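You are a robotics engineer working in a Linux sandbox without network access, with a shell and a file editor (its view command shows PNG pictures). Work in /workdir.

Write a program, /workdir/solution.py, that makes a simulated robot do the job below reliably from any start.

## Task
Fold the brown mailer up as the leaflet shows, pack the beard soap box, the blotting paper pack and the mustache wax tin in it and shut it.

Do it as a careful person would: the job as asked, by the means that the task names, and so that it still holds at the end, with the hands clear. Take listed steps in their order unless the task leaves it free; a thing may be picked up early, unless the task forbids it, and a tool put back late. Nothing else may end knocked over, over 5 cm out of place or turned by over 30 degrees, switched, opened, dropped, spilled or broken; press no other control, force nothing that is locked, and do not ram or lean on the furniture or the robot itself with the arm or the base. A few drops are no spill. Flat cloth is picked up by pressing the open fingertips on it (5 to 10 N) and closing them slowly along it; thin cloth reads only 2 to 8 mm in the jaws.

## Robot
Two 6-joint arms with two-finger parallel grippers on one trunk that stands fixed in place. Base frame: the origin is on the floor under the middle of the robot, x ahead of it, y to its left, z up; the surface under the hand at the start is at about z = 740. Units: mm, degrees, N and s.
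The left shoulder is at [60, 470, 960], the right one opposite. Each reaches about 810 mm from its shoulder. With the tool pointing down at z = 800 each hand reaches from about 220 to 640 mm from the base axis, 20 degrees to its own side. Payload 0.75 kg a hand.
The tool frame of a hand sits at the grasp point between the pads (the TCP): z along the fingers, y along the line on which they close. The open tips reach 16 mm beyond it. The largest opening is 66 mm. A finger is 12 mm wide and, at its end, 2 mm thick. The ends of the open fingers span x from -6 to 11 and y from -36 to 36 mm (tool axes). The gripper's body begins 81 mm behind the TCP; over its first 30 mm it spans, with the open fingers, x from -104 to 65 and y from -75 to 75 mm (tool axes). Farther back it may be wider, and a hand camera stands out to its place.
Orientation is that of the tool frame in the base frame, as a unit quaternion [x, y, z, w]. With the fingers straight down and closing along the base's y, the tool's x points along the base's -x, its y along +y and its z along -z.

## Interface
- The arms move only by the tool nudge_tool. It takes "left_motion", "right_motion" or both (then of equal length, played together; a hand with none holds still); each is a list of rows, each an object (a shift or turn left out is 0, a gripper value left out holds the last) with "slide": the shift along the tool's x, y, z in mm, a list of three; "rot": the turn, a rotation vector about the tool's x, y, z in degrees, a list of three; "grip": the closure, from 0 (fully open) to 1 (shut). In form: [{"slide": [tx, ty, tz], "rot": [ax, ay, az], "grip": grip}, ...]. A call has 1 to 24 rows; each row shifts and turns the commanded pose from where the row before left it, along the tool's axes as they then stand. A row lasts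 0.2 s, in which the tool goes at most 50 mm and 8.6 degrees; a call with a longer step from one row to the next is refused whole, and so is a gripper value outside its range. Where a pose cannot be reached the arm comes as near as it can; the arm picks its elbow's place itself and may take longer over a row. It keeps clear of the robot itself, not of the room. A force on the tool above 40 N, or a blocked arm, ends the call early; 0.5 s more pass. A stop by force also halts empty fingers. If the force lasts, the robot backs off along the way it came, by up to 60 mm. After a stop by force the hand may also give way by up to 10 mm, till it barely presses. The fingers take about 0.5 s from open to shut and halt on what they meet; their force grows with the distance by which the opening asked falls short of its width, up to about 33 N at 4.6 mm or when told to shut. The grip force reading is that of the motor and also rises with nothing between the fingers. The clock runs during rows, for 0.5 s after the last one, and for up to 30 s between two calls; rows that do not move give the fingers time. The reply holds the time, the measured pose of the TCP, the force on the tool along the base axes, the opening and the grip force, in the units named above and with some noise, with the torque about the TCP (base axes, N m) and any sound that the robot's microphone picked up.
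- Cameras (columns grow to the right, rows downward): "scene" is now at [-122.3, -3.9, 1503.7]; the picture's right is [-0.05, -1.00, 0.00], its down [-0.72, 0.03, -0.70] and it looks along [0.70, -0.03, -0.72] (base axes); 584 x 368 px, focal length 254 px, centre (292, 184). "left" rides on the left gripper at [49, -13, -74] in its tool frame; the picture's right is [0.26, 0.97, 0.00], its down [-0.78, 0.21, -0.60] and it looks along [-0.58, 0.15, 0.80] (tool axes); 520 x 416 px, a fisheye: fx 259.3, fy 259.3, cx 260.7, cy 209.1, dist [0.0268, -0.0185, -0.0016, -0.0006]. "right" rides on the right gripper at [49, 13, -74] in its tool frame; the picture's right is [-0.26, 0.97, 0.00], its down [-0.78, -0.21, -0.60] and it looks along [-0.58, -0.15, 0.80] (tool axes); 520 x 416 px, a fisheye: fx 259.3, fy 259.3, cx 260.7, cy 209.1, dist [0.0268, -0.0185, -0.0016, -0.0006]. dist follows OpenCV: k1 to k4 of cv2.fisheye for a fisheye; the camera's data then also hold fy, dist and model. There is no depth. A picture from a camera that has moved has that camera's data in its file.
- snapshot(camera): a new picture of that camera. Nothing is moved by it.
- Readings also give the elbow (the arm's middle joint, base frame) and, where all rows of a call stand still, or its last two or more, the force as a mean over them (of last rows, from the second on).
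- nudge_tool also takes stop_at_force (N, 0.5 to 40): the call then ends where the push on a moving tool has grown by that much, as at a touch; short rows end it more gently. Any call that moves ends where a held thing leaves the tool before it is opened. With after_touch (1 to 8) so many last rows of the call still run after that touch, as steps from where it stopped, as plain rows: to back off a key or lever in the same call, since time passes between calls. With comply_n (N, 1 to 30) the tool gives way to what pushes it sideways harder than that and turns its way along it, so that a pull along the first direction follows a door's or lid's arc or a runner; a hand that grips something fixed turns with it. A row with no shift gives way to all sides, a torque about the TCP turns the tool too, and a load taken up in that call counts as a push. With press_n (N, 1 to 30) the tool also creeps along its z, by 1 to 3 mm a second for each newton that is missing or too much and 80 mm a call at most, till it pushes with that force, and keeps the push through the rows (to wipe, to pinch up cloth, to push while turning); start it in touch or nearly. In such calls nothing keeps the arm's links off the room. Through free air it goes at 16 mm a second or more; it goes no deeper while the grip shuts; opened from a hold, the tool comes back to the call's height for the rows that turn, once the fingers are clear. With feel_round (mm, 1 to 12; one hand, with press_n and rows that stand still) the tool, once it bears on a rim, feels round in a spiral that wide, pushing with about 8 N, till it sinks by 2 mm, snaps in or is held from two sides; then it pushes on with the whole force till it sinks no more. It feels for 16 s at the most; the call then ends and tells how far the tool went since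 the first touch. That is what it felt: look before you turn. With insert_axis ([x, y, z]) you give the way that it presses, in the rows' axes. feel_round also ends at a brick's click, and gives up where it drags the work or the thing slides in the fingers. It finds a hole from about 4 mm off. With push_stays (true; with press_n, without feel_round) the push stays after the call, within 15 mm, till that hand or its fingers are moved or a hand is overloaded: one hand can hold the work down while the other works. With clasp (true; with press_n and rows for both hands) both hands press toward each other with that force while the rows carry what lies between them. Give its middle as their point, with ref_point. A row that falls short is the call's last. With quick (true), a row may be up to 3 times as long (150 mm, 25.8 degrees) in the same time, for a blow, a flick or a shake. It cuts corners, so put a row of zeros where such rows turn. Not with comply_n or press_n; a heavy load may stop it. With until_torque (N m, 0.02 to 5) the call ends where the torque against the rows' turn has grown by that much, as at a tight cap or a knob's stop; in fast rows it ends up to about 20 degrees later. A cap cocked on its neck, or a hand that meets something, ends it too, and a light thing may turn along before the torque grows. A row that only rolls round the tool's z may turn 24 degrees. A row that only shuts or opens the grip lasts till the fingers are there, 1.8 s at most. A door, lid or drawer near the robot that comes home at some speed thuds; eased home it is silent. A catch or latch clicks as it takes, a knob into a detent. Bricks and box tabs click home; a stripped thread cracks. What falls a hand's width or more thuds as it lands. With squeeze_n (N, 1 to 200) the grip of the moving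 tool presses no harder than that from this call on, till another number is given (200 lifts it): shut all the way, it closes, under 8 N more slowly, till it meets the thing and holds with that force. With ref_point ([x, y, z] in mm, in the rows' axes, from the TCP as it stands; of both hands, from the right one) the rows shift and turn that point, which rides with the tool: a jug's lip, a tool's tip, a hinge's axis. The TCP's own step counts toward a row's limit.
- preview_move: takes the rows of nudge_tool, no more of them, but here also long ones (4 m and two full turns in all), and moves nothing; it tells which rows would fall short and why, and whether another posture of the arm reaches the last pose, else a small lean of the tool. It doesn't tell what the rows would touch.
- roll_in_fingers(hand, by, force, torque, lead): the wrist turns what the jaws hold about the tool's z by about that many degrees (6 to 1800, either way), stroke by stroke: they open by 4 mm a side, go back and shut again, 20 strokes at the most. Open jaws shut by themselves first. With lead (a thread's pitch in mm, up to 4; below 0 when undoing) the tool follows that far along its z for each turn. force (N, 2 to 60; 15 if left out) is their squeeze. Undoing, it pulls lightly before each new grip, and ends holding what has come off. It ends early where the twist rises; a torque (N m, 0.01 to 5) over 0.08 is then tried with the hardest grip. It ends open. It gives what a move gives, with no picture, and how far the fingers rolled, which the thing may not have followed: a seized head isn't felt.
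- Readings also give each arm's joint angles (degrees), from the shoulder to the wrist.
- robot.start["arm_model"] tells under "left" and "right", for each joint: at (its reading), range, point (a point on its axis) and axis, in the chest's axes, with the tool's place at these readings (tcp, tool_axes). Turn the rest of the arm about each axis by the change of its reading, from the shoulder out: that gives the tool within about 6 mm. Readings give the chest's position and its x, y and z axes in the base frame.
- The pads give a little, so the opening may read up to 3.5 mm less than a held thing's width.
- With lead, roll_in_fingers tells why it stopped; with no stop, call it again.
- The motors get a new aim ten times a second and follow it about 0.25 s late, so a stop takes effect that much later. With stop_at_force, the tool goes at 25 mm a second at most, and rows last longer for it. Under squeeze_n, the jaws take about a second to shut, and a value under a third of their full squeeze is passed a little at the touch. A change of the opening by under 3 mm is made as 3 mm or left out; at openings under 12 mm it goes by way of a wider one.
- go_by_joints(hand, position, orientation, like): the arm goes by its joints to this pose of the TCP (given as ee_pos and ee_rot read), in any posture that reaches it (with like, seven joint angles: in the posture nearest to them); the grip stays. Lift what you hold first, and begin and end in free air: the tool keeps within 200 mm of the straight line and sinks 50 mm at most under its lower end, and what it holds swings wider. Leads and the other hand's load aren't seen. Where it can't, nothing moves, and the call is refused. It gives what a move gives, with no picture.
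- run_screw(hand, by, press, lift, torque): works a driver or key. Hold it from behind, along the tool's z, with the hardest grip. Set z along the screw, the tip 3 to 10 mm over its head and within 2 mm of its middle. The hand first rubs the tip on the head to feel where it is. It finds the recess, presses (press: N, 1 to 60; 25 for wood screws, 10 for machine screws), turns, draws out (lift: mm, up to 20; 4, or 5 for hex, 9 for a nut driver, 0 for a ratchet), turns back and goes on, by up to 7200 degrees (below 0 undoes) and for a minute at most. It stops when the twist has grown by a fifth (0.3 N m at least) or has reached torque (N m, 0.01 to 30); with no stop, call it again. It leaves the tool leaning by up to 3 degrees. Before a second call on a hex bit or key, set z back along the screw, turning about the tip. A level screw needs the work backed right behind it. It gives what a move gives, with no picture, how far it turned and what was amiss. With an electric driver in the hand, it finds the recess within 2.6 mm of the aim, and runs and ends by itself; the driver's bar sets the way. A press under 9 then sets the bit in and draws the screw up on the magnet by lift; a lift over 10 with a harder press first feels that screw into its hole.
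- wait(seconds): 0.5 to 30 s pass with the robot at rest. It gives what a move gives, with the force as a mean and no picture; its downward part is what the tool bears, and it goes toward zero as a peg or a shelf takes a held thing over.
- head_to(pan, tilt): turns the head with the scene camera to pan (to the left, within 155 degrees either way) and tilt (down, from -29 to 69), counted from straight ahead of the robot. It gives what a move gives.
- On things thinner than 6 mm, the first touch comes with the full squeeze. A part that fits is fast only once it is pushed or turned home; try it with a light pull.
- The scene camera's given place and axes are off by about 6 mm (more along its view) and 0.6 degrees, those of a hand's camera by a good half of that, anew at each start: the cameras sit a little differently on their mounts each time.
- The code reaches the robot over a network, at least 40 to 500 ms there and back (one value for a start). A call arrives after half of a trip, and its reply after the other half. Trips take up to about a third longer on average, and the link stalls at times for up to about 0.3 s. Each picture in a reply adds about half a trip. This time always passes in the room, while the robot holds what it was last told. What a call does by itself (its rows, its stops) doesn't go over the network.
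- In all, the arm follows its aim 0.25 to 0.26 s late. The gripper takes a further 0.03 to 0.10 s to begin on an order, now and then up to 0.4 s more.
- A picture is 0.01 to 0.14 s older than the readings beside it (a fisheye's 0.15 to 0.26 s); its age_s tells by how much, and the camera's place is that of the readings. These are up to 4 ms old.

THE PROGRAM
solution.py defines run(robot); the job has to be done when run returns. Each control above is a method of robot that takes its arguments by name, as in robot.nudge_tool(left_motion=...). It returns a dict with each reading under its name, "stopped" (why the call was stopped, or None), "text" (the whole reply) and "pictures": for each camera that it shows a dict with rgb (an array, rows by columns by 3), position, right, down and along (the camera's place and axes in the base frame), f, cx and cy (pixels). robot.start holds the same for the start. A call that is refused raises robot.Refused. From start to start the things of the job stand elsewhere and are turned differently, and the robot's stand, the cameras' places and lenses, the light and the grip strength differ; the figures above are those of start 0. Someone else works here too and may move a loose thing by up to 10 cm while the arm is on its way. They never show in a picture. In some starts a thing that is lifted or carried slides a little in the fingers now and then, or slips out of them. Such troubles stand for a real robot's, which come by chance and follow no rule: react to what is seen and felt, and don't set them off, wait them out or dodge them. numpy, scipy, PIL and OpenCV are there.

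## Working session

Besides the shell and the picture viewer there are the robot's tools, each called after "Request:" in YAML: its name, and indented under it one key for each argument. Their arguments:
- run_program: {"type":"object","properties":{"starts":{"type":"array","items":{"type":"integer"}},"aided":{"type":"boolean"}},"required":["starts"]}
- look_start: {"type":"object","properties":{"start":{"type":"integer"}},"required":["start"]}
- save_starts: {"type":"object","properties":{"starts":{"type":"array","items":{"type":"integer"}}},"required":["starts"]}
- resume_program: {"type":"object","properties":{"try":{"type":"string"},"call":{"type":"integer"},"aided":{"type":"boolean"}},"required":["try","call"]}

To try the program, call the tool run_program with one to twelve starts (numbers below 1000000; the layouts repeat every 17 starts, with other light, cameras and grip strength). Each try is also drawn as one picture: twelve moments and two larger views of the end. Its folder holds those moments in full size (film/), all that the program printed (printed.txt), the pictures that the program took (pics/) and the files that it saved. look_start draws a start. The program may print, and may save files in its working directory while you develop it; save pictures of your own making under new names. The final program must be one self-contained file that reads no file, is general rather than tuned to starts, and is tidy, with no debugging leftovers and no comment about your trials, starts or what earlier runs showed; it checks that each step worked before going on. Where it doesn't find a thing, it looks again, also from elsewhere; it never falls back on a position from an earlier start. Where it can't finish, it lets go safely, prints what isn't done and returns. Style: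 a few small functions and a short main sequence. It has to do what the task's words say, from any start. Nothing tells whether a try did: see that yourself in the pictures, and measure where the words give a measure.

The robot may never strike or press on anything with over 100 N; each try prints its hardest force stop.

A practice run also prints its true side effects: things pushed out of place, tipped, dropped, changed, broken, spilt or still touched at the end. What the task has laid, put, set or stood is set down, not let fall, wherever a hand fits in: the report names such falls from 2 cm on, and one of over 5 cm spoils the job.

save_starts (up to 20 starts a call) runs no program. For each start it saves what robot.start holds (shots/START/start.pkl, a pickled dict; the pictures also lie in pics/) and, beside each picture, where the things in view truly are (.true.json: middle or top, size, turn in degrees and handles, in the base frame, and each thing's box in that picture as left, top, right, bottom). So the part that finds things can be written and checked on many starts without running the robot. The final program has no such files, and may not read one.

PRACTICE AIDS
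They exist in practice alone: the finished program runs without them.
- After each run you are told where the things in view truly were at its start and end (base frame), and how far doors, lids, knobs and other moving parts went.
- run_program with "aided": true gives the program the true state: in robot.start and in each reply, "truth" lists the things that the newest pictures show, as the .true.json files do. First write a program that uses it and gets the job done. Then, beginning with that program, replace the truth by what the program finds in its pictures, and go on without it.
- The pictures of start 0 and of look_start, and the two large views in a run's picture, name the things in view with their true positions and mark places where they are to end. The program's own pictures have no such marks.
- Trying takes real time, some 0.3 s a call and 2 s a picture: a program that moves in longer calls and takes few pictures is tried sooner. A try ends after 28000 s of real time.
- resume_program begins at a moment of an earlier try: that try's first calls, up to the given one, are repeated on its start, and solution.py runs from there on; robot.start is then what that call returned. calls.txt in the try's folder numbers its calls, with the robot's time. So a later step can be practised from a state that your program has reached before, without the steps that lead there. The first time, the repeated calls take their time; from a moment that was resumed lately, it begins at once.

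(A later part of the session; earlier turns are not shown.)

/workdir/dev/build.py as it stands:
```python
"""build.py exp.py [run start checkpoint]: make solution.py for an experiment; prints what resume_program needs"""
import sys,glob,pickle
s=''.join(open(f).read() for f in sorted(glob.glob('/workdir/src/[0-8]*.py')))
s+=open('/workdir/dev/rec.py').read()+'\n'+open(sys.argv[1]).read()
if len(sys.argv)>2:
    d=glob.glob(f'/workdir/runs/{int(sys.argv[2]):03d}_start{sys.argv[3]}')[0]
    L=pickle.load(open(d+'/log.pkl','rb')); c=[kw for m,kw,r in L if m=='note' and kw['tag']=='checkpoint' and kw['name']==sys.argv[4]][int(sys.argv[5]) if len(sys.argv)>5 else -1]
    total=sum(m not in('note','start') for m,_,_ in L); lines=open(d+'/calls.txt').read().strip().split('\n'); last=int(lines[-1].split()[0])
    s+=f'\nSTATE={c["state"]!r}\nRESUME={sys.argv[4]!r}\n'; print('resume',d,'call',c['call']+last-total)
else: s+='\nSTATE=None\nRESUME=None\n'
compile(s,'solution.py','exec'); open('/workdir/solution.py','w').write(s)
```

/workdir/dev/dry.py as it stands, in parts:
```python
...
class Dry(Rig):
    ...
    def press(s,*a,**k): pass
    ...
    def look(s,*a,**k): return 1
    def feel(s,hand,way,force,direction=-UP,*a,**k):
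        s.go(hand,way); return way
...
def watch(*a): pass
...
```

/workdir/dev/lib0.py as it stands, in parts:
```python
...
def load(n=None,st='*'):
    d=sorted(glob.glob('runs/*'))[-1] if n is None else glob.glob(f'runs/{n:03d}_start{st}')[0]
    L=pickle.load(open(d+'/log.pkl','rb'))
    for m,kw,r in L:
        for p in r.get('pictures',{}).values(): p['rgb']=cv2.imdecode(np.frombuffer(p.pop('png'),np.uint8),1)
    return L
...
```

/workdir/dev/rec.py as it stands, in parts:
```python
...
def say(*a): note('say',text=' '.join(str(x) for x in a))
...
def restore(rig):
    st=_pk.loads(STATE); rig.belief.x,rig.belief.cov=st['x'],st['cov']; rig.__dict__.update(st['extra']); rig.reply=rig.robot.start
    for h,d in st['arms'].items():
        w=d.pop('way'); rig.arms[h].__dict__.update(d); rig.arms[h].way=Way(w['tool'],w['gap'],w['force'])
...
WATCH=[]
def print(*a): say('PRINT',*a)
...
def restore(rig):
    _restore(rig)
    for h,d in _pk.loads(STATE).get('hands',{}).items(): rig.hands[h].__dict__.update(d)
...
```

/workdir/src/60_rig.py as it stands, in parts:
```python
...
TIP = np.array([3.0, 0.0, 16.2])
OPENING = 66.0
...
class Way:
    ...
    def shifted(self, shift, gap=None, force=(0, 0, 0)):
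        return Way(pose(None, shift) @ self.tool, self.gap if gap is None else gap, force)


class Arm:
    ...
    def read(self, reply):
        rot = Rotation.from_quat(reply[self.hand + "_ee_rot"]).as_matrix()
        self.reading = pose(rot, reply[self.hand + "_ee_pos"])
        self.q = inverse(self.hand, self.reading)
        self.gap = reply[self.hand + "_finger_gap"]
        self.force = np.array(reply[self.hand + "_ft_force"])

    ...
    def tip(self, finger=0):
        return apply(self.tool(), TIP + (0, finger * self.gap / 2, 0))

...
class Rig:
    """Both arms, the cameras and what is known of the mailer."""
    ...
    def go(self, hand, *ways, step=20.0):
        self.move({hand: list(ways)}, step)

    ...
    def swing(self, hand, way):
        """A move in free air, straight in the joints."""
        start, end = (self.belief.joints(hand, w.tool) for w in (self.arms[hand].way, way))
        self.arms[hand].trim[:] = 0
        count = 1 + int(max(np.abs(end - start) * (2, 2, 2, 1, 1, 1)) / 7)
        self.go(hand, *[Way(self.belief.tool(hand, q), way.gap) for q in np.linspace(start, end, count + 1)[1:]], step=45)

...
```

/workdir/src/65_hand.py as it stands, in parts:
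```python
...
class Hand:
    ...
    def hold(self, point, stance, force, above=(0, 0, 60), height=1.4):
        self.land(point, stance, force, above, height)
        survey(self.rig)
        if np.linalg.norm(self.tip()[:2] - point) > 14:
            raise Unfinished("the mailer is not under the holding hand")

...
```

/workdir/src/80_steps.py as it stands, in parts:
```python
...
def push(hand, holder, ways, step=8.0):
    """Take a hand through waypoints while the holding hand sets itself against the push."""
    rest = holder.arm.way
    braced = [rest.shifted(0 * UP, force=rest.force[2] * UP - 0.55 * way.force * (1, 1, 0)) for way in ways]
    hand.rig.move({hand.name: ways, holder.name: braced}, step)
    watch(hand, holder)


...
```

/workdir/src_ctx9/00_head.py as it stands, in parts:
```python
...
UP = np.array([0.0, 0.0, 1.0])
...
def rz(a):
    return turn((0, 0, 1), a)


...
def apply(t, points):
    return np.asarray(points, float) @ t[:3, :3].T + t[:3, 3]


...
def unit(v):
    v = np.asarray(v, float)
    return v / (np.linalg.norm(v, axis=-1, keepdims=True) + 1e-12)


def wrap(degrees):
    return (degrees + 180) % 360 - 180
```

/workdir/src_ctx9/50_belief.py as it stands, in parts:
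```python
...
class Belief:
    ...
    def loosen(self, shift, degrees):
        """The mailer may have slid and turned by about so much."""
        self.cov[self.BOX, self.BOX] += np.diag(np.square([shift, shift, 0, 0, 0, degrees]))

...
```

```bash
cd /workdir; for s in 30 38 39 41 42 43 44 46 31 33; do echo "== $s"; dev/seg 51 $s 'bring the blank to 278' 'lift the lid' | head -14; done
```

```text
== 30
[27] T bring the blank to 278
[30] shares 0.81 0.9 0.88 err [ 0.3 -0.1 -0.4]
[30] T bring the blank to 278
[32] shares 0.71 0.86 err [-0.2 -0.  -0.5]
[33] 0 -0 0 | want [181 104   3] off [ 2.   0.3 -0.4] gap 66 F [ 5 -3  0] [ 0 -1 18]
[33] 0 -0 0 | want [181 104   3] off [-0.3  0.5 -0.4] gap 66 F [ 5 -2  1] [-2 -2 17]
[33] 0 -0 -0 | want [181 104   3] off [-0.8  0.1  0.1] gap 66 F [14  3  1] [-8 -6 21]
[33] 1 -1 1 | want [164 104  73] off [-35.1 -26.1  -3.2] gap 66 F [ 4 -2 -2] [-6 -3 19]
[33] 1 -1 1 | want [185 106  26] off [1.3 0.  1.5] gap 66 F [-3  3  2] [ 1  2 16]
[33] slip 0
[33] 1 -1 1 | want [181 104   3] off [ 3.4  1.  -0.3] gap 66 F [ 5 -1 -1] [ 0  2 15]
[33] 1 -1 1 | want [181 104   3] off [-2.2 -2.3 -0.6] gap 66 F [ 4 -2  0] [ 0  1 17]
[33] 0 -1 1 | want [181 104   3] off [-3.6 -1.9  0.5] gap 66 F [15  4  3] [-9 -5 19]
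[33] 14 18 11 | want [164 104  73] off [-8.8 -3.1 -0.4] gap 66 F [11  4  2] [-10  -5  20]
== 38
[27] T bring the blank to 278
[30] shares 0.93 0.92 0.83 err [-0.1  0.3  0.4]
[30] T bring the blank to 278
[32] shares 0.89 0.88 err [-1.  -0.2  0.2]
[33] 0 -0 0 | want [181 104   4] off [ 1.2  1.5 -0.3] gap 66 F [ 4 -4 -2] [ 0  0 16]
[33] 0 -0 0 | want [181 104   4] off [-0.9  1.9 -0.2] gap 66 F [2 2 2] [-1  1 18]
[33] 0 -0 -0 | want [181 104   4] off [-1.1  1.8  0.3] gap 66 F [12  3  4] [-7 -5 20]
[33] 1 -1 -0 | want [164 104  74] off [-34.1 -28.9  -2.5] gap 66 F [ 5 -4 -2] [-7 -3 18]
[33] 1 -1 -0 | want [185 106  26] off [ 0.5 -0.7  1.9] gap 66 F [-3  2  2] [ 0  2 16]
[33] slip 0
[33] 1 -1 -0 | want [181 104   4] off [ 1.   2.1 -0.5] gap 66 F [ 5 -4 -1] [ 0  0 16]
[33] 0 -1 -0 | want [181 104   4] off [-3.   1.  -0.3] gap 66 F [ 4 -1  0] [-1 -1 18]
[33] 0 -1 -0 | want [181 104   4] off [-3.   0.7  0.4] gap 66 F [14  6  4] [-10  -8  25]
[33] 0 -0 -0 | want [164 104  73] off [-45.5 -37.6  -3.2] gap 66 F [ 4 -4  0] [-7 -3 19]
== 39
[42] T bring the blank to 278
[44] shares 0.86 0.9 err [-0.3 -0.8 -0.2]
[45] 0 -0 0 | want [181 104   3] off [ 1.1 -0.4 -0.5] gap 66 F [ 5 -5 -1] [ 0 -1 18]
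[45] 0 -0 0 | want [181 104   3] off [ 0.3  0.3 -0.4] gap 66 F [3 0 1] [-1 -1 18]
[45] 0 -0 0 | want [181 104   3] off [-1.7  1.3  0.3] gap 66 F [11  5  1] [-7 -4 19]
[45] 0 -0 1 | want [164 104  73] off [-22.7 -17.2  -1.9] gap 66 F [ 4 -3 -3] [-6 -1 16]
[45] 0 -0 1 | want [185 106  25] off [-0.2 -2.   0.1] gap 66 F [-4  3  1] [ 0  0 17]
[45] slip 0
[45] 0 -0 1 | want [181 104   3] off [ 3.2  1.8 -0.5] gap 66 F [ 5 -4 -1] [ 0  1 18]
[45] 0 -0 1 | want [181 104   3] off [-2.9 -1.3 -0.2] gap 66 F [3 1 0] [-2 -2 19]
[45] 0 -0 1 | want [181 104   3] off [-4.2 -1.1  0.7] gap 66 F [16  4  1] [-8 -5 22]
[45] 14 15 13 | want [164 104  73] off [-6.6 -0.6 -1.7] gap 66 F [12  5  1] [-8 -4 20]
[45] 0 2 1 | want [185 106  25] off [ 1.   0.2 -0.6] gap 66 F [-4  3  1] [ 0  0 17]
[45] 0 2 1 | want [181 104   3] off [ 2.9  1.5 -0.5] gap 66 F [ 5 -4 -2] [ 0  0 18]
== 41
[27] T bring the blank to 278
[29] shares 0.8 0.93 err [-0.9 -0.   0.8]
[30] 0 -0 0 | want [181 104   3] off [ 2.8  2.6 -0.5] gap 66 F [ 5 -2 -1] [-1  0 17]
[30] 0 -0 0 | want [181 104   3] off [-1.   1.1 -0.5] gap 66 F [3 0 0] [-3 -3 17]
[30] 0 -0 -0 | want [181 104   3] off [-1.3  0.8  0.4] gap 66 F [14  2  4] [-6 -6 20]
[30] 1 -1 -0 | want [164 104  73] off [-36.1 -26.5  -3.1] gap 66 F [ 3 -2 -2] [-6 -2 18]
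[30] 1 -1 -0 | want [185 106  25] off [-0.6 -1.1 -0.7] gap 66 F [-4  3  1] [ 0 -2 17]
[30] slip 0
[30] 1 -1 -0 | want [181 104   3] off [ 1.9  1.8 -0.5] gap 66 F [ 4 -3  0] [ 0 -1 17]
[30] 1 -1 -0 | want [181 104   3] off [-2.   2.4 -0.3] gap 66 F [2 0 4] [-2 -2 16]
[30] 1 -1 -0 | want [181 104   3] off [-3.5  0.7  0.8] gap 66 F [12  8  6] [-8 -5 19]
[30] 14 16 13 | want [164 104  72] off [-6.6 -0.  -0.7] gap 66 F [11  5  1] [-8 -6 19]
[30] 0 3 1 | want [185 106  25] off [-0.8  0.2  0.9] gap 66 F [-3  3  1] [ 0  0 18]
[30] 0 3 1 | want [181 104   2] off [ 2.2  1.8 -0.4] gap 66 F [ 5 -3 -1] [ 0  0 17]
== 42
[29] T bring the blank to 278
[32] shares 0.94 0.91 0.85 err [-0.6  1.1 -0.4]
[32] T bring the blank to 278
[34] shares 0.9 0.9 err [-0.5  1.5  0.4]
[35] 0 -0 0 | want [181 104   3] off [-0.3  0.4 -0.5] gap 66 F [ 2 -3 -1] [-1 -2 17]
[35] 0 -0 -0 | want [181 104   3] off [-1.9  1.1 -0.3] gap 66 F [ 5 -1  3] [-2 -3 17]
[35] 0 -0 -0 | want [181 104   3] off [-1.8  1.4  0.2] gap 66 F [9 6 3] [-7 -6 19]
[35] 0 -1 -0 | want [164 104  73] off [-34.2 -25.2  -2.8] gap 66 F [ 3 -3 -2] [-5 -2 17]
[35] 0 -1 -0 | want [185 106  25] off [ 0.3 -1.3  1.1] gap 66 F [-4  2  1] [ 1  2 16]
[35] slip 0
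[35] 0 -1 -0 | want [181 104   3] off [ 0.7  0.3 -1. ] gap 66 F [ 4 -3 -2] [ 0  2 15]
[35] 0 -1 -0 | want [181 104   3] off [-2.2  0.6 -0.7] gap 66 F [3 1 4] [ 0  0 13]
[35] 0 -1 -0 | want [181 104   3] off [-2.4  0.5 -0. ] gap 66 F [15  6  1] [-8 -5 17]
[35] 0 0 -0 | want [164 104  73] off [-47.9 -34.6  -3.1] gap 66 F [ 3 -4 -1] [-7 -1 14]
== 43
[27] T bring the blank to 278
[29] shares 0.82 0.9 err [-0.3  0.4 -0.6]
[30] 0 -0 0 | want [181 104   4] off [ 0.2 -0.7 -0.5] gap 66 F [ 3 -2 -2] [ 2  2 19]
[30] 0 -0 0 | want [181 104   4] off [-0.9  1.1 -0.5] gap 66 F [ 6 -2  4] [ 1  4 15]
[30] 0 -0 -0 | want [181 104   4] off [-2.   1.1  0.2] gap 66 F [12  3  0] [-8 -6 25]
[30] PRINT lift the lid: a move was stopped: stopped in row 3 (right hand): the force on the tool passed its limit at 40 N (the readings are from after the stop); the com
== 44
[27] T bring the blank to 278
[29] shares 0.75 0.83 err [ 0.9 -0.8 -0.4]
[30] 0 -0 0 | want [181 104   3] off [ 1.5  1.2 -0. ] gap 66 F [ 5 -3 -1] [ 0 -1 17]
[30] 0 -0 0 | want [181 104   3] off [-0.2  0.5 -0.6] gap 66 F [ 7 -3  4] [-2 -2 17]
[30] 0 -0 -0 | want [181 104   3] off [-2.4 -0.4  0.3] gap 66 F [17 -1  4] [-9 -8 19]
[30] 0 -0 1 | want [164 104  73] off [-29.5 -25.7  -2.1] gap 66 F [ 2 -4 -1] [-6 -3 16]
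[30] 0 -0 1 | want [185 106  25] off [ 1.  -0.6  1.2] gap 66 F [-3  3  0] [ 0  2 14]
[30] slip 0
[30] 0 -0 1 | want [181 104   3] off [2.6 2.5 0.1] gap 66 F [ 5 -3 -1] [ 0  0 15]
[30] 0 -0 1 | want [181 104   3] off [-2.1  0.1 -0. ] gap 66 F [ 4 -2  4] [-2  2 16]
[30] 0 -0 1 | want [181 104   3] off [-3.2 -1.4  0.6] gap 66 F [19 -1  4] [-11  -6  20]
[30] 14 16 13 | want [164 104  73] off [-6.9  0.1 -0.6] gap 66 F [12  4  0] [-10  -6  18]
[30] 0 3 1 | want [185 106  25] off [ 1.4 -0.1  1.3] gap 66 F [-4  3  1] [ 0  1 16]
[30] 0 3 1 | want [181 104   3] off [1.2 2.4 0.2] gap 66 F [ 5 -3 -2] [ 0  0 14]
== 46
[29] T bring the blank to 278
[32] shares 0.89 0.92 0.93 err [-0.5  0.2 -0.1]
[32] T bring the blank to 278
[34] shares 0.81 0.93 err [-0.8  0.9 -0.3]
[35] -0 -0 0 | want [181 104   4] off [ 0.3  0.7 -1.1] gap 66 F [ 2 -1 -2] [-2 -3 17]
[35] -0 -0 -0 | want [181 104   4] off [-0.5  2.1 -0.9] gap 66 F [5 0 4] [-4 -3 17]
[35] 0 -0 -0 | want [181 104   4] off [-0.6  2.4 -0.2] gap 66 F [13  3  3] [-8 -5 20]
[35] -0 0 1 | want [164 104  74] off [-38.2 -30.6  -3.7] gap 65 F [ 3 -4 -1] [-6 -3 14]
[35] -0 -0 1 | want [185 106  26] off [ 0.7 -0.5  0.3] gap 65 F [-2  3  0] [ 0  2 13]
[35] slip 0
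[35] -0 -0 1 | want [181 104   4] off [ 1.1  2.4 -0.9] gap 66 F [ 4 -3 -1] [ 0  0 14]
[35] -0 -0 0 | want [181 104   4] off [ 0.1  3.  -0.8] gap 66 F [4 0 6] [-3 -2 16]
[35] 0 -0 -0 | want [181 104   4] off [-0.7  3.6  0.4] gap 66 F [15  6  4] [-9 -3 17]
[35] 12 21 13 | want [164 104  74] off [-4.5  3.1  0.5] gap 66 F [11  5  2] [-9 -5 17]
== 31
[31] T bring the blank to 278
[33] shares 0.81 0.89 err [-2.3 -0.7  0. ]
[34] 0 -0 0 | want [181 104   4] off [ 1.9  1.4 -0.6] gap 66 F [ 5 -3 -2] [-1  0 15]
[34] 0 -0 0 | want [181 104   4] off [-1.2  0.5 -0.4] gap 66 F [ 6 -2  2] [-1  1 16]
[34] 0 -0 0 | want [181 104   4] off [-2.6  1.2 -0.4] gap 66 F [14  1 -1] [-8 -4 20]
[34] 0 -1 -0 | want [164 104  74] off [-33.8 -28.1  -2.8] gap 66 F [ 4 -4 -1] [-5 -3 17]
[34] 0 -1 -0 | want [185 106  26] off [-0.1  0.1  0.4] gap 66 F [-4  3  0] [-1  0 17]
[34] slip 0
[34] 0 -1 -0 | want [181 104   4] off [-0.7  0.9 -0.5] gap 66 F [ 4 -3 -2] [-2 -3 18]
[34] 0 -1 -0 | want [181 104   4] off [-3.9  1.1 -0.1] gap 66 F [3 0 2] [-2 -1 18]
[34] 0 -1 -0 | want [181 104   4] off [-4.1  0.7  0.4] gap 66 F [14  7  2] [-10  -4  19]
[34] PRINT lift the lid: a move was stopped: stopped in row 3 (right hand): the force on the tool passed its limit at 40 N (the readings are from after the stop); the com
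== 33
[27] T bring the blank to 278
[29] shares 0.75 0.87 err [ 0.5 -0.2 -0.5]
[30] 0 -0 0 | want [181 104   3] off [ 0.5  1.4 -0.4] gap 66 F [ 5 -3  0] [ 0  1 17]
[30] 0 -0 0 | want [181 104   3] off [-1.4  0.8 -0.5] gap 66 F [3 1 3] [ 0 -1 16]
[30] 0 -0 -0 | want [181 104   3] off [-1.9  0.3  0.2] gap 66 F [13  2  6] [-7 -5 19]
[30] 15 15 12 | want [164 104  73] off [-4.9  0.8 -1.1] gap 66 F [9 2 0] [-7 -5 19]
[30] 0 -0 -0 | want [185 106  25] off [0.8 0.4 1.1] gap 66 F [-4  2  1] [-1  0 18]
[30] 0 -0 -0 | want [181 104   3] off [ 1.7  1.8 -0.5] gap 66 F [ 5 -4 -1] [-1  1 18]
[30] 0 -0 -0 | want [181 104   3] off [-0.4 -0.  -0.8] gap 66 F [ 4 -1  1] [-1 -2 17]
[30] 0 -0 -0 | want [181 104   3] off [-3.1 -2.   0.1] gap 66 F [8 1 3] [-4 -1 18]
[30] 40 14 9 | want [120 104 117] off [ 0.6 -0.8  5.4] gap 66 F [ 7 -2  3] [-4 -4 18]
[30] 68 14 8 | want [ 53 104 132] off [ 0.6 -1.9  6.4] gap 66 F [ 4 -1  4] [-2 -1 18]
[30] 33 1 1 | want [146 104  98] off [3.4 2.1 1.8] gap 66 F [-2  3  1] [-1  1 18]
[33] shares 0.79 0.85 0.82 err [ 0.3 -0.3 -0. ]Exception ignored on flushing sys.stdout:
BrokenPipeError: [Errno 32] Broken pipe
Exception ignored on flushing sys.stdout:
BrokenPipeError: [Errno 32] Broken pipe
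Exception ignored on flushing sys.stdout:
BrokenPipeError: [Errno 32] Broken pipe
Exception ignored on flushing sys.stdout:
BrokenPipeError: [Errno 32] Broken pipe
```

```bash
cd /workdir; sed -n '/^def pry/,/^def fold_front/p' runs/050_start15/solution.py 2>/dev/null || ls runs | grep 050; ls runs | grep -E '^0(49|50)'; for d in runs/049* runs/050*; do r=$(basename $d | cut -c1-3); s=${d##*start}; echo "== $r $s"; dev/seg $((10#$r)) $s 'bring the blank to 278' 'lift the lid' 2>/dev/null| grep -E 'want \[1[678][0-9] 10[0-9] +(3|4|[67][0-9])\]' | head -4 | tail -2; done
```

```text
050_start35
050_start38
050_start39
050_start41
050_start42
050_start43
050_start45
050_start46
049_start15
049_start17
049_start19
049_start23
049_start27
049_start37
050_start35
050_start38
050_start39
050_start41
050_start42
050_start43
050_start45
050_start46
== 049 15
[32] 0 -0 -0 | want [181 104   3] off [-1.7  1.1  0.2] gap 66 F [ 9  1 -2] [-6 -3 17]
== 049 17
[31] 0 -0 -0 | want [181 104   3] off [-1.2  0.8  0.1] gap 66 F [11  0 -1] [-6 -2 14]
[31] 3 -1 -1 | want [181 104   3] off [-2.2 -0.  -0.3] gap 66 F [ 8  2 -2] [-5 -5 17]
== 049 19
[33] 20 13 11 | want [160 104  79] off [-1.9 -1.5 -0.5] gap 66 F [ 9  1 -2] [-7 -3 15]
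== 049 23
[46] 0 -0 -0 | want [181 104   4] off [-1.6  0.  -0.1] gap 66 F [10  1 -1] [-5 -3 16]
== 049 27
[33] 0 -0 0 | want [181 104   3] off [-1.4 -1.5  0.4] gap 66 F [ 9  2 -2] [-6 -6 17]
[33] 4 -2 -0 | want [181 104   3] off [-2.7 -2.5  1.2] gap 66 F [12  0 -2] [-5 -4 14]
== 049 37
[44] 0 -0 0 | want [181 104   3] off [-0.4 -1.2  0.3] gap 66 F [11  0 -2] [-5 -5 17]
[44] 4 -1 -0 | want [181 104   3] off [-1.9 -2.6  2.1] gap 66 F [8 1 0] [-6 -3 18]
== 050 35
[30] 0 -0 0 | want [181 104   4] off [-1.5  2.6 -0.1] gap 66 F [8 6 1] [-7 -6 16]
[30] 18 13 12 | want [162 104  79] off [-2.3  3.1 -2.1] gap 66 F [8 1 0] [-6 -6 16]
== 050 38
[30] 0 -0 -0 | want [181 104   3] off [-0.4  0.2 -0.1] gap 66 F [11  0  5] [-5 -4 19]
[30] 0 -0 0 | want [162 104  78] off [-27.9 -28.   -4.6] gap 66 F [ 4 -4 -2] [-6 -3 18]
== 050 39
[32] 0 -0 -0 | want [181 104   3] off [-0.8  1.7 -0. ] gap 66 F [9 4 8] [-6 -4 18]
[32] 17 14 12 | want [162 104  78] off [-2.3  2.8 -2.5] gap 66 F [ 9  2 -1] [-7 -7 16]
== 050 41
[30] 0 -0 -0 | want [181 104   3] off [-1.8  1.   0. ] gap 66 F [12  0  5] [-4  0 17]
[30] 0 -0 -0 | want [162 104  77] off [-25.1 -19.1  -2.1] gap 66 F [ 3 -2 -1] [-4 -1 19]
== 050 42
[41] 0 -0 -0 | want [181 104   3] off [-2.   1.6 -0.4] gap 66 F [11  2  6] [-5 -1 19]
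[41] 0 -0 1 | want [162 104  78] off [-26.6 -19.7  -1.9] gap 66 F [ 3 -2 -2] [-4 -4 22]
== 050 43
[30] 0 -0 -0 | want [181 104   4] off [-0.5  0.2  0.1] gap 66 F [9 2 4] [-6 -5 18]
[30] 17 14 11 | want [162 104  78] off [-2.1  1.8 -3.5] gap 66 F [ 9  1 -1] [-6 -6 20]
== 050 45
[46] 0 -0 -0 | want [181 104   3] off [-1.3  1.9 -0.3] gap 66 F [13  1  4] [-5  0 19]
[46] 18 14 13 | want [162 104  78] off [-3.7  3.2 -0.8] gap 66 F [ 8  2 -2] [-5 -3 19]
== 050 46
[32] 0 -0 0 | want [181 104   3] off [-1.3  1.9  0.1] gap 66 F [7 4 1] [-6 -6 23]
[32] 17 13 12 | want [162 104  78] off [-1.3  2.5 -3.4] gap 66 F [ 9  1 -1] [-7 -4 22]
```

```bash
cd /workdir; cat > dev/e23.py <<'EOF'
VERBOSE=False
def trial(hand,holder,edge,inward,force,push_dir=None,lean=6,heights=(1.5,3,5,8,12,18,26),down=4,heading=None,whole=False):
    rig=hand.rig; edge=np.array([*edge,0.]); inward=unit([*inward,0]); outward=np.degrees(np.arctan2(-inward[1],-inward[0]))
    heading=outward+90 if heading is None else heading
    finger=np.sign(wrap(heading-outward)); d=inward if push_dir is None else -rz(push_dir)[:,0]
    def way(point,f=0.): return hand.way(point,(heading,lean,outward),OPENING,finger,f*d)
    say('TRIAL',edge[:2],'F',force,'dir',push_dir,'lean',lean,'down',down,whole)
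    hand.go(way(edge-8*inward+25*UP)); hand.go(way(edge-6*inward+9*UP))
    rig.feel(hand.name,way(edge-6*inward+4*UP),2.0); level=hand.tip(finger)[2]+0.4
    for part in (0.1,2,force):
        s=way(edge+level*UP,part); push(hand,holder,[s.shifted(0*UP,force=s.force+hand.arm.way.force[2]*UP)],2); rig.press(hand.name,down)
    watch(hand,holder)
    ws=[way(edge+(level+h)*UP,force) for h in heights]
    for w in ([ws] if whole else [[w] for w in ws]):
        push(hand,holder,w,5)
        if np.linalg.norm(hand.arm.tip()-apply(hand.arm.way.tool,TIP))>14: break
    hand.go(way(edge-8*inward+25*UP))
def main(robot):
    rig=Rig(robot); restore(rig); hand,holder=rig.hands.values()
    WATCH[:]="back","lid","left wing"
    holder.hold((-10,-5),(30,25,78),18)
    hand.swing(hand.way(np.array([217,117,60.]),(110,6,20),OPENING,1)); hand.go(hand.way(np.array([217,117,25.]),(110,6,20),OPENING,1))
    rig.belief.loosen(3,1); rig.look(hand.name)
    E=(212,115),(-0.94,-0.34)
    trial(hand,holder,*E,9)
    trial(hand,holder,*E,5)
    trial(hand,holder,*E,7,push_dir=5)
    trial(hand,holder,*E,7,push_dir=35)
    trial(hand,holder,*E,7,lean=14)
EOF
python3 dev/build.py dev/e23.py 51 42 "bring the blank to 278"; grep -n "def say\|def show" dev/show.py; cat dev/show.py | head -20
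```

```text
resume /workdir/runs/051_start42 call 179
import sys,glob,pickle
d=sorted(glob.glob('/workdir/runs/*'))[-1] if len(sys.argv)<2 else glob.glob(f'/workdir/runs/{int(sys.argv[1]):03d}_start{sys.argv[2] if len(sys.argv)>2 else "*"}')[0]
print(d); n=0
for m,kw,r in pickle.load(open(d+'/log.pkl','rb')):
    if m=='snapshot': n+=1
    if m=='note' and kw['tag']=='say': print(f'[{n-1}]',kw['text'])
```

Request:
resume_program:
  try: "051_start42"
  call: 179
  aided: true

```text
start 42: the program ran to its end; ended at 464 s after 143 calls; force stops 0; side effects: worder box is still touched; picture: runs/052_start42/film.png
truly, at the start (base frame, mm): brown mailer middle [354.0, 10.0, 741.0], turned -61.0 degrees; beard soap box middle [413.0, 421.0, 750.0], turned -25.0 degrees; brown mailer inside top [357.0, 12.0, 743.0], turned -61.0 degrees; blotting paper pack middle [633.0, 280.0, 749.0], turned -71.0 degrees; mustache wax tin middle [338.0, -268.0, 749.0], turned -46.0 degrees; brown mailer left back ear middle [374.0, 153.0, 741.0], turned to 0.0 degrees (shut 90.0, open 0.0); brown mailer left inner wall middle [260.0, 180.0, 741.0], turned to 0.0 degrees (shut 90.0, open 0.0); brown mailer left wall top middle [277.0, 150.0, 741.0], turned to 0.0 degrees (shut 90.0, open 0.0); brown mailer left lid wing middle [456.0, 187.0, 741.0], turned to 0.0 degrees (shut 90.0, open 0.0); brown mailer left outer wall middle [293.0, 120.0, 741.0], turned to -0.0 degrees (shut 90.0, open 0.0); brown mailer right front ear middle [334.0, -132.0, 741.0], turned to -0.0 degrees (shut 90.0, open 0.0); brown mailer right outer wall middle [415.0, -99.0, 741.0], turned to -0.0 degrees (shut 90.0, open 0.0); brown mailer right wall top middle [431.0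, -130.0, 741.0], turned to 0.0 degrees (shut 90.0, open 0.0); brown mailer front wall middle [277.0, -32.0, 741.0], turned to 0.0 degrees (shut 90.0, open 0.0); brown mailer right inner wall middle [448.0, -160.0, 741.0], turned to 0.0 degrees (shut 90.0, open 0.0); brown mailer back wall middle [431.0, 53.0, 741.0], turned to -0.0 degrees (shut 90.0, open 0.0)
truly, at the end (base frame, mm): brown mailer middle [286.0, 13.0, 741.0], turned -85.0 degrees; beard soap box middle [413.0, 421.0, 750.0], turned -25.0 degrees; brown mailer inside top [290.0, 14.0, 743.0], turned -85.0 degrees; blotting paper pack middle [534.0, 372.0, 749.0], turned -65.0 degrees; mustache wax tin middle [344.0, -361.0, 749.0], turned -57.0 degrees; brown mailer left lid wing middle [450.0, 135.0, 742.0], turned to 1.0 degrees (shut 90.0, open 0.0); brown mailer front wall middle [199.0, 5.0, 742.0], turned to 0.0 degrees (shut 90.0, open 0.0); brown mailer back wall middle [374.0, 22.0, 742.0], turned to 0.2 degrees (shut 90.0, open 0.0); brown mailer lid middle [460.0, 30.0, 742.0], turned to -0.3 degrees (shut 90.0, open 0.0); brown mailer left back ear middle [362.0, 136.0, 742.0], turned to 0.0 degrees (shut 90.0, open 0.0); brown mailer left outer wall middle [275.0, 138.0, 741.0], turned to 0.0 degrees (shut 90.0, open 0.0); brown mailer right outer wall middle [298.0, -111.0, 742.0], turned to 0.2 degrees (shut 90.0, open 0.0); brown mailer tuck flap middle [542.0, 38.0, 742.0], turned to 0.3 degrees (shut 90.0, open 0.0); brown mailer right front ear middle [211.0, -109.0, 742.0], turned to 0.0 degrees (shut 90.0, open 0.0); brown mailer right back ear middle [383.0, -93.0, 742.0], turned to 0.2 degrees (shut 90.0, open 0.0); brown mailer left wall top middle [271.0, 172.0, 742.0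], turned to 0.2 degrees (shut 90.0, open 0.0)
truly, parts that move: brown mailer left back ear turns from 90 (shut) to 0 (open) degrees: 0 at the start, 0 to 0 on the way, 0 at the end; brown mailer left inner wall turns from 90 (shut) to 0 (open) degrees: 0 at the start, 0 to 0 on the way, -0 at the end; brown mailer left wall top turns from 90 (shut) to 0 (open) degrees: 0 at the start, 0 to 0.3 on the way, 0.2 at the end; brown mailer left lid wing turns from 90 (shut) to 0 (open) degrees: 0 at the start, -0.1 to 5.9 on the way, 1 at the end; brown mailer left outer wall turns from 90 (shut) to 0 (open) degrees: -0 at the start, -0 to -0 on the way, 0 at the end; brown mailer right front ear turns from 90 (shut) to 0 (open) degrees: -0 at the start, -0 to -0 on the way, 0 at the end; brown mailer right outer wall turns from 90 (shut) to 0 (open) degrees: -0 at the start, -0 to 0.4 on the way, 0.2 at the end; brown mailer right wall top turns from 90 (shut) to 0 (open) degrees: 0 at the start, 0 to 0.2 on the way, 0.2 at the end
```

```bash
cd /workdir; dev/ss 52 42
```

```text
/workdir/runs/052_start42
[1] shares 0.89 0.88 err [-0.7  0.8  0.4]
[2] TRIAL [212. 115.] F 9 dir None lean 6 down 4 False
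[2] 0 -0 0 | want [181 104   3] off [ 0.5  2.1 -0.6] gap 66 F [ 5 -3 -2] [-1 -2 19]
[2] 0 -0 0 | want [181 104   3] off [-1.4  0.5 -0.5] gap 66 F [ 4 -1  4] [-3 -1 16]
[2] 0 -0 -0 | want [181 104   3] off [-1.6  0.4 -0.2] gap 66 F [13  4  3] [-7 -5 21]
[2] 0 -0 -0 | want [181 104   3] off [-1.6  0.4 -0.2] gap 66 F [13  4  3] [-7 -5 21]
[2] 0 -0 0 | want [181 104   5] off [-3.   1.9 -0.9] gap 66 F [10  4 -2] [-9 -7 21]
[2] 0 -0 0 | want [181 104   6] off [-3.3  2.1 -2. ] gap 66 F [12  4 -2] [-9 -7 21]
[2] 1 -0 1 | want [181 104   8] off [-3.5  2.3 -2.1] gap 66 F [11  4 -1] [-8 -6 20]
[2] 1 1 1 | want [181 104  11] off [-3.4  2.5 -2.3] gap 66 F [12  4 -1] [-8 -8 21]
[2] 2 2 2 | want [181 104  15] off [-3.5  1.5 -0.6] gap 66 F [ 8  5 -2] [-7 -6 20]
[2] 4 3 4 | want [181 104  21] off [-2.6 -0.5 -0.4] gap 66 F [ 8  5 -3] [-8 -9 20]
[2] 5 5 6 | want [181 104  29] off [-3.7 -0.7 -0.9] gap 66 F [ 8  4 -2] [-9 -8 20]
[2] TRIAL [212. 115.] F 5 dir None lean 6 down 4 False
[2] 0 -0 1 | want [181 104   3] off [-0.7  1.2 -0.6] gap 66 F [ 4 -3 -2] [ 1  2 15]
[2] 0 -0 1 | want [181 104   3] off [-0.7  1.6 -0.6] gap 66 F [ 5 -2  4] [ 0  0 17]
[2] 0 -0 1 | want [181 104   3] off [-0.8  1.6 -0.5] gap 66 F [8 2 7] [-1 -1 16]
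[2] 0 -0 1 | want [181 104   3] off [-1.3  2.  -0.2] gap 66 F [7 2 3] [-3 -1 16]
[2] 0 0 1 | want [181 104   4] off [-2.4  2.6 -1. ] gap 66 F [ 8  2 -2] [-4 -2 18]
[2] 0 0 1 | want [181 104   6] off [-2.3  2.5 -2.3] gap 66 F [ 8  1 -1] [-3 -2 18]
[2] 1 0 1 | want [181 104   8] off [-2.4  2.5 -2.8] gap 66 F [ 8  1 -3] [-4 -2 18]
[2] 2 1 2 | want [181 104  11] off [-2.3  2.4 -2.3] gap 66 F [ 8  2 -2] [-4 -1 18]
[2] 3 2 3 | want [181 104  15] off [-2.1  1.4  0. ] gap 66 F [ 4  1 -2] [-4 -1 17]
[2] 4 3 4 | want [181 104  21] off [-2.5  1.2 -1.5] gap 66 F [ 3  2 -1] [-3 -1 19]
[2] 6 4 5 | want [181 104  29] off [-3.4  0.8 -2.4] gap 66 F [ 4  3 -2] [-4 -1 18]
[2] TRIAL [212. 115.] F 7 dir 5 lean 6 down 4 False
[2] 0 -0 1 | want [181 104   3] off [-1.1  1.4 -0.6] gap 66 F [ 4 -2 -1] [-1 -1 17]
[2] 0 -0 0 | want [181 104   3] off [-2.   2.6 -0.5] gap 66 F [2 2 4] [-2 -1 18]
[2] 0 -0 0 | want [181 104   3] off [-2.   2.6 -0.3] gap 66 F [10  3  7] [-4  0 17]
[2] 0 -0 0 | want [181 104   3] off [-2.4  2.6 -0.1] gap 66 F [7 3 3] [-5 -2 19]
[2] 1 -0 1 | want [181 104   4] off [-3.8  3.8  1.2] gap 66 F [ 8  3 -1] [-5 -3 18]
[2] 1 0 1 | want [181 104   6] off [-3.8  3.7 -0.2] gap 66 F [ 7  5 -2] [-5 -2 19]
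[2] 1 0 1 | want [181 104   8] off [-3.8  3.7 -1.9] gap 66 F [ 9  3 -1] [-5 -2 20]
[2] 1 1 2 | want [181 104  11] off [-3.8  3.9 -2.8] gap 66 F [10  1 -3] [-5 -2 19]
[2] 2 1 2 | want [181 104  15] off [-3.6  3.6 -3. ] gap 66 F [ 7  2 -2] [-5 -2 17]
[2] 4 3 4 | want [181 104  21] off [-3.4  1.2 -1.3] gap 66 F [ 6  1 -2] [-5 -3 19]
[2] 6 4 5 | want [181 104  29] off [-4.4  1.  -1.9] gap 66 F [ 6  2 -2] [-5 -3 18]
[2] TRIAL [212. 115.] F 7 dir 35 lean 6 down 4 False
[2] 0 -0 1 | want [181 104   3] off [-0.   2.2 -0.6] gap 66 F [ 4 -4 -1] [-1 -2 17]
[2] 0 -0 1 | want [181 104   3] off [-2.3  1.3 -0.5] gap 66 F [5 1 5] [ 0  0 16]
[2] 0 -0 0 | want [181 104   3] off [-2.3  1.1 -0.2] gap 66 F [10  4  6] [-4 -4 18]
[2] 0 -0 0 | want [181 104   3] off [-2.3  1.1 -0.2] gap 66 F [10  4  6] [-4 -4 18]
[2] 1 0 1 | want [181 104   4] off [-3.   1.8  1.4] gap 66 F [ 8  6 -1] [-5 -5 19]
[2] 1 0 1 | want [181 104   6] off [-3.   1.7  0.3] gap 66 F [ 9  4 -1] [-4 -4 18]
[2] 1 0 2 | want [181 104   8] off [-3.   1.6 -1.3] gap 66 F [10  4 -2] [-4 -4 19]
[2] 2 1 2 | want [181 104  11] off [-3.2  1.7 -1.6] gap 66 F [ 9  3 -1] [-5 -4 18]
[2] 2 2 3 | want [181 104  15] off [-3.3  1.7 -1.8] gap 66 F [ 9  3 -2] [-5 -4 18]
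[2] 4 3 3 | want [181 104  21] off [-3.   0.4 -2. ] gap 66 F [ 6  6 -2] [-4 -4 17]
[2] 6 4 4 | want [181 104  29] off [-4.1 -0.1 -2.1] gap 66 F [ 4  5 -2] [-5 -4 18]
[2] TRIAL [212. 115.] F 7 dir None lean 14 down 4 False
[2] 0 -0 1 | want [182 104   8] off [ 0.3  2.6 -0.5] gap 66 F [ 6 -3  0] [ 1  2 13]
[2] 0 -0 1 | want [182 104   8] off [-2.6  1.  -0.5] gap 66 F [ 2  1 -1] [ 0  2 17]
[2] 0 -0 1 | want [182 104   8] off [-2.6  1.  -0.1] gap 66 F [7 4 0] [-6 -3 18]
[2] 0 -0 0 | want [182 104   8] off [-2.5  1.  -0.1] gap 66 F [9 4 4] [-5 -3 18]
[2] 1 0 1 | want [182 104   9] off [-2.9  1.   0.7] gap 66 F [11  4 -1] [-5 -4 21]
[2] 1 0 1 | want [182 104  11] off [-3.1  1.2 -0.4] gap 66 F [10  4 -2] [-6 -4 19]
[2] 1 0 1 | want [182 104  13] off [-3.5  1.7 -1.5] gap 66 F [11  1 -2] [-6 -4 19]
[2] 2 1 2 | want [182 104  16] off [-3.5  1.6 -1.6] gap 66 F [11  2 -2] [-5 -3 18]
[2] 3 2 2 | want [182 104  20] off [-3.7  1.4 -1.7] gap 66 F [ 6  5 -2] [-4 -3 18]
[2] 4 3 3 | want [182 104  26] off [-3.7  0.2 -1.3] gap 66 F [ 7  3 -3] [-6 -2 18]
[2] 6 4 4 | want [182 104  34] off [-4.8 -0.  -2.3] gap 66 F [ 4  4 -3] [-5 -3 19]
```

```bash
cd /workdir; python3 - <<'EOF'
s=open('dev/e23.py').read()
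s=s[:s.index("    trial(hand,holder,*E,9)")]+'''    trial(hand,holder,*E,9,heights=(9.2,))
    trial(hand,holder,*E,9,heights=(9.2,18),whole=True)
    trial(hand,holder,*E,9,heights=(4.6,9.2,14))
    trial(hand,holder,*E,5,heights=(9.2,18),whole=True)
    trial(hand,holder,*E,9,heights=(1.5,3,4.5,6,8,10,13,17,22,27),whole=True)
'''
open('dev/e23.py','w').write(s)
EOF
python3 dev/build.py dev/e23.py 51 42 "bring the blank to 278"
```

```text
resume /workdir/runs/051_start42 call 179
```

Request:
resume_program:
  try: "051_start42"
  call: 179
  aided: true

```text
start 42: the program ran to its end; ended at 430 s after 109 calls; force stops 0; side effects: worder box is still touched; picture: runs/053_start42/film.png
truly, at the start (base frame, mm): brown mailer middle [354.0, 10.0, 741.0], turned -61.0 degrees; beard soap box middle [413.0, 421.0, 750.0], turned -25.0 degrees; brown mailer inside top [357.0, 12.0, 743.0], turned -61.0 degrees; blotting paper pack middle [633.0, 280.0, 749.0], turned -71.0 degrees; mustache wax tin middle [338.0, -268.0, 749.0], turned -46.0 degrees; brown mailer left back ear middle [374.0, 153.0, 741.0], turned to 0.0 degrees (shut 90.0, open 0.0); brown mailer left inner wall middle [260.0, 180.0, 741.0], turned to 0.0 degrees (shut 90.0, open 0.0); brown mailer left wall top middle [277.0, 150.0, 741.0], turned to 0.0 degrees (shut 90.0, open 0.0); brown mailer left lid wing middle [456.0, 187.0, 741.0], turned to 0.0 degrees (shut 90.0, open 0.0); brown mailer left outer wall middle [293.0, 120.0, 741.0], turned to -0.0 degrees (shut 90.0, open 0.0); brown mailer right front ear middle [334.0, -132.0, 741.0], turned to -0.0 degrees (shut 90.0, open 0.0); brown mailer right outer wall middle [415.0, -99.0, 741.0], turned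 to -0.0 degrees (shut 90.0, open 0.0); brown mailer right wall top middle [431.0, -130.0, 741.0], turned to 0.0 degrees (shut 90.0, open 0.0); brown mailer front wall middle [277.0, -32.0, 741.0], turned to 0.0 degrees (shut 90.0, open 0.0); brown mailer right inner wall middle [448.0, -160.0, 741.0], turned to 0.0 degrees (shut 90.0, open 0.0); brown mailer back wall middle [431.0, 53.0, 741.0], turned to -0.0 degrees (shut 90.0, open 0.0)
truly, at the end (base frame, mm): brown mailer middle [284.0, 12.0, 741.0], turned -84.0 degrees; beard soap box middle [413.0, 421.0, 750.0], turned -25.0 degrees; brown mailer inside top [288.0, 12.0, 743.0], turned -84.0 degrees; blotting paper pack middle [534.0, 372.0, 749.0], turned -65.0 degrees; mustache wax tin middle [344.0, -361.0, 749.0], turned -57.0 degrees; brown mailer left lid wing middle [447.0, 134.0, 742.0], turned to 1.1 degrees (shut 90.0, open 0.0); brown mailer front wall middle [197.0, 3.0, 742.0], turned to 0.0 degrees (shut 90.0, open 0.0); brown mailer back wall middle [372.0, 21.0, 742.0], turned to 0.1 degrees (shut 90.0, open 0.0); brown mailer lid middle [458.0, 30.0, 742.0], turned to -0.2 degrees (shut 90.0, open 0.0); brown mailer left back ear middle [358.0, 135.0, 742.0], turned to 0.1 degrees (shut 90.0, open 0.0); brown mailer left outer wall middle [271.0, 136.0, 741.0], turned to 0.0 degrees (shut 90.0, open 0.0); brown mailer tuck flap middle [540.0, 38.0, 742.0], turned to 0.2 degrees (shut 90.0, open 0.0); brown mailer right outer wall middle [297.0, -113.0, 742.0], turned to 0.5 degrees (shut 90.0, open 0.0); brown mailer right front ear middle [210.0, -111.0, 742.0], turned to 0.0 degrees (shut 90.0, open 0.0); brown mailer right back ear middle [382.0, -94.0, 742.0], turned to 0.3 degrees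 (shut 90.0, open 0.0); brown mailer left wall top middle [268.0, 171.0, 742.0], turned to 0.1 degrees (shut 90.0, open 0.0)
truly, parts that move: brown mailer left back ear turns from 90 (shut) to 0 (open) degrees: 0 at the start, 0 to 0.1 on the way, 0.1 at the end; brown mailer left inner wall turns from 90 (shut) to 0 (open) degrees: 0 at the start, 0 to 0 on the way, -0 at the end; brown mailer left wall top turns from 90 (shut) to 0 (open) degrees: 0 at the start, 0 to 0.3 on the way, 0.1 at the end; brown mailer left lid wing turns from 90 (shut) to 0 (open) degrees: 0 at the start, -0.1 to 5 on the way, 1.1 at the end; brown mailer left outer wall turns from 90 (shut) to 0 (open) degrees: -0 at the start, -0 to -0 on the way, 0 at the end; brown mailer right front ear turns from 90 (shut) to 0 (open) degrees: -0 at the start, -0 to -0 on the way, 0 at the end; brown mailer right outer wall turns from 90 (shut) to 0 (open) degrees: -0 at the start, -0 to 0.6 on the way, 0.5 at the end; brown mailer right wall top turns from 90 (shut) to 0 (open) degrees: 0 at the start, 0 to 0.2 on the way, 0.2 at the end
```

```bash
cd /workdir; dev/ss 53 42 | grep -v 'want \[181 104   3\].*F \[ \?[0-6] '
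```

```text
/workdir/runs/053_start42
[1] shares 0.88 0.89 err [-0.2  0.5 -0.5]
[2] TRIAL [212. 115.] F 9 dir None lean 6 down 4 False
[2] 0 -0 -0 | want [181 104   3] off [-1.5  1.1 -0.3] gap 66 F [13  4  1] [-7 -6 19]
[2] 0 -0 -0 | want [181 104   3] off [-1.4  1.  -0.1] gap 66 F [14  2  6] [-7 -5 20]
[2] 1 0 1 | want [181 104  12] off [-4.7  3.9 -4.8] gap 66 F [10  6 -2] [-7 -4 20]
[2] TRIAL [212. 115.] F 9 dir None lean 6 down 4 True
[2] 0 -0 1 | want [181 104   3] off [-2.5  1.1  0.1] gap 66 F [13  4  3] [-6 -5 20]
[2] 0 -0 1 | want [181 104   3] off [-2.5  1.1  0.1] gap 66 F [13  4  3] [-6 -5 20]
[2] 3 2 4 | want [181 104  21] off [-4.8  2.1 -3.7] gap 66 F [ 4  7 -3] [-6 -5 20]
[2] TRIAL [212. 115.] F 9 dir None lean 6 down 4 False
[2] 0 -0 1 | want [181 104   3] off [-3.1  1.4  0. ] gap 66 F [13  3  5] [-5 -4 18]
[2] 0 -0 1 | want [181 104   3] off [-3.1  1.4  0. ] gap 66 F [13  3  5] [-5 -4 18]
[2] 1 0 2 | want [181 104   8] off [-5.3  2.7 -1.4] gap 66 F [13  3 -3] [-6 -4 18]
[2] 2 1 2 | want [181 104  12] off [-5.6  2.5 -2.6] gap 66 F [12  4 -2] [-4 -3 19]
[2] 3 2 3 | want [181 104  17] off [-5.4  1.9 -0.8] gap 66 F [ 7  6 -2] [-5 -5 19]
[2] TRIAL [212. 115.] F 5 dir None lean 6 down 4 True
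[2] 0 -0 1 | want [181 104   3] off [-3.5  0.7 -0.4] gap 66 F [9 0 4] [-4 -1 20]
[2] 0 -0 1 | want [181 104   3] off [-3.5  0.7 -0.4] gap 66 F [9 0 4] [-4 -1 20]
[2] 4 2 2 | want [181 104  21] off [-5.2  0.8 -2.8] gap 66 F [ 3  4 -2] [-4 -2 19]
[2] TRIAL [212. 115.] F 9 dir None lean 6 down 4 True
[2] 0 -0 1 | want [181 104   3] off [-4.9  1.5  0.4] gap 66 F [8 7 1] [-6 -3 18]
[2] 0 -0 1 | want [181 104   3] off [-4.9  1.5  0.5] gap 66 F [10  6  3] [-6 -4 17]
[2] 6 5 5 | want [181 104  30] off [-6.5 -0.2 -1.7] gap 66 F [ 7  5 -2] [-7 -5 19]
```

```bash
cd /workdir; cat > /tmp/r.py <<'EOF'
import sys,pickle,glob,numpy as np
np.set_printoptions(precision=1,suppress=True,linewidth=170)
L=pickle.load(open(glob.glob(f'/workdir/runs/{int(sys.argv[1]):03d}_start{sys.argv[2]}')[0]+'/log.pkl','rb'))
i=[k for k,(m,kw,r) in enumerate(L) if m=='note' and kw['tag']=='say' and sys.argv[3] in kw['text']][0]
idx=[k for k in range(i) if L[k][0]=='nudge_tool'][-int(sys.argv[4]):]
for k in idx:
    m,kw,r=L[k]
    for h in kw:
        print(k,h,len(kw[h])); 
        for row in kw[h][:5]: print('   ',np.array(row.get('slide',0)),np.array(row.get('rot',0)),row.get('grip'))
    print(r['text'][:700])
EOF
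python3 /tmp/r.py 51 43 "PRINT lift the lid" 1; python3 /tmp/r.py 51 42 "want [164 104" 1 | head -14
```

```text
344 left_motion 18
    [-0.7 -1.  -6.2] [ 0.1 -0.1  0. ] 0.0
    [-1.9 -0.4 -6.2] [-0.1 -0.5  0. ] 0.0
    [-1.9 -0.4 -6.2] [-0.1 -0.5  0. ] 0.0
    [-1.9 -0.4 -6.2] [-0.1 -0.5  0. ] 0.0
    [ 0.1 -1.1 -4.5] [ 0. -0.  0.] 0.0
344 right_motion 18
    [0. 0. 0.] [0. 0. 0.] 1.0
    [0. 0. 0.] [0. 0. 0.] 1.0
    [0. 0. 0.] [0. 0. 0.] 1.0
    [0. 0. 0.] [0. 0. 0.] 1.0
    [0. 0. 0.] [0. 0. 0.] 1.0
time: 231.4
left_ee_pos: [458.6, 110.9, 760.5]
left_ee_rot: [0.557, 0.829, -0.05, -0.036]
left_ft_force: [-0.2, 0.6, 0.0]
left_torque: [0.0, 0.05, 0.01]
left_finger_gap: 65.9
left_grip_force: 0.0
left_joint angles: [39.8, 53.9, 0.0, 61.7, 6.5, 68.0, -30.7]
left_elbow: [273.0, 292.1, 1088.1]
right_ee_pos: [267.0, 13.6, 760.7]
right_ee_rot: [0.963, -0.17, -0.086, -0.19]
right_ft_force: [0.0, -0.7, 0.8]
right_torque: [0.03, -0.05, -0.07]
right_finger_gap: 0.0
right_grip_force: 0.1
right_joint angles: [60.7, 41.4, 0.0, 91.0, 30.4, 33.5, -122.9]
right_elbow: [179.0, -257.9, 1146.1]
left joints allow a turn about the tool's z of: [140.0, -200.0]
right joints allow a turn about the tool's z of: [30
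425 left_motion 17
    [-0.3 -0.8 -7.1] [ 0.  -0.1  0. ] 0.0
    [-1.5 -0.1 -7.1] [-0.2 -0.4  0. ] 0.0
    [-1.5 -0.1 -7.1] [-0.2 -0.4  0. ] 0.0
    [ 0.3 -1.  -4.5] [ 0. -0. -0.] 0.0
    [ 0.3 -1.  -4.5] [ 0. -0. -0.] 0.0
425 right_motion 17
    [0. 0. 0.] [0. 0. 0.] 1.0
    [0. 0. 0.] [0. 0. 0.] 1.0
    [0. 0. 0.] [0. 0. 0.] 1.0
    [0. 0. 0.] [0. 0. 0.] 1.0
    [0. 0. 0.] [0. 0. 0.] 1.0
time: 347.6
left_ee_pos: [417.2, 104.8, 823.9]
```

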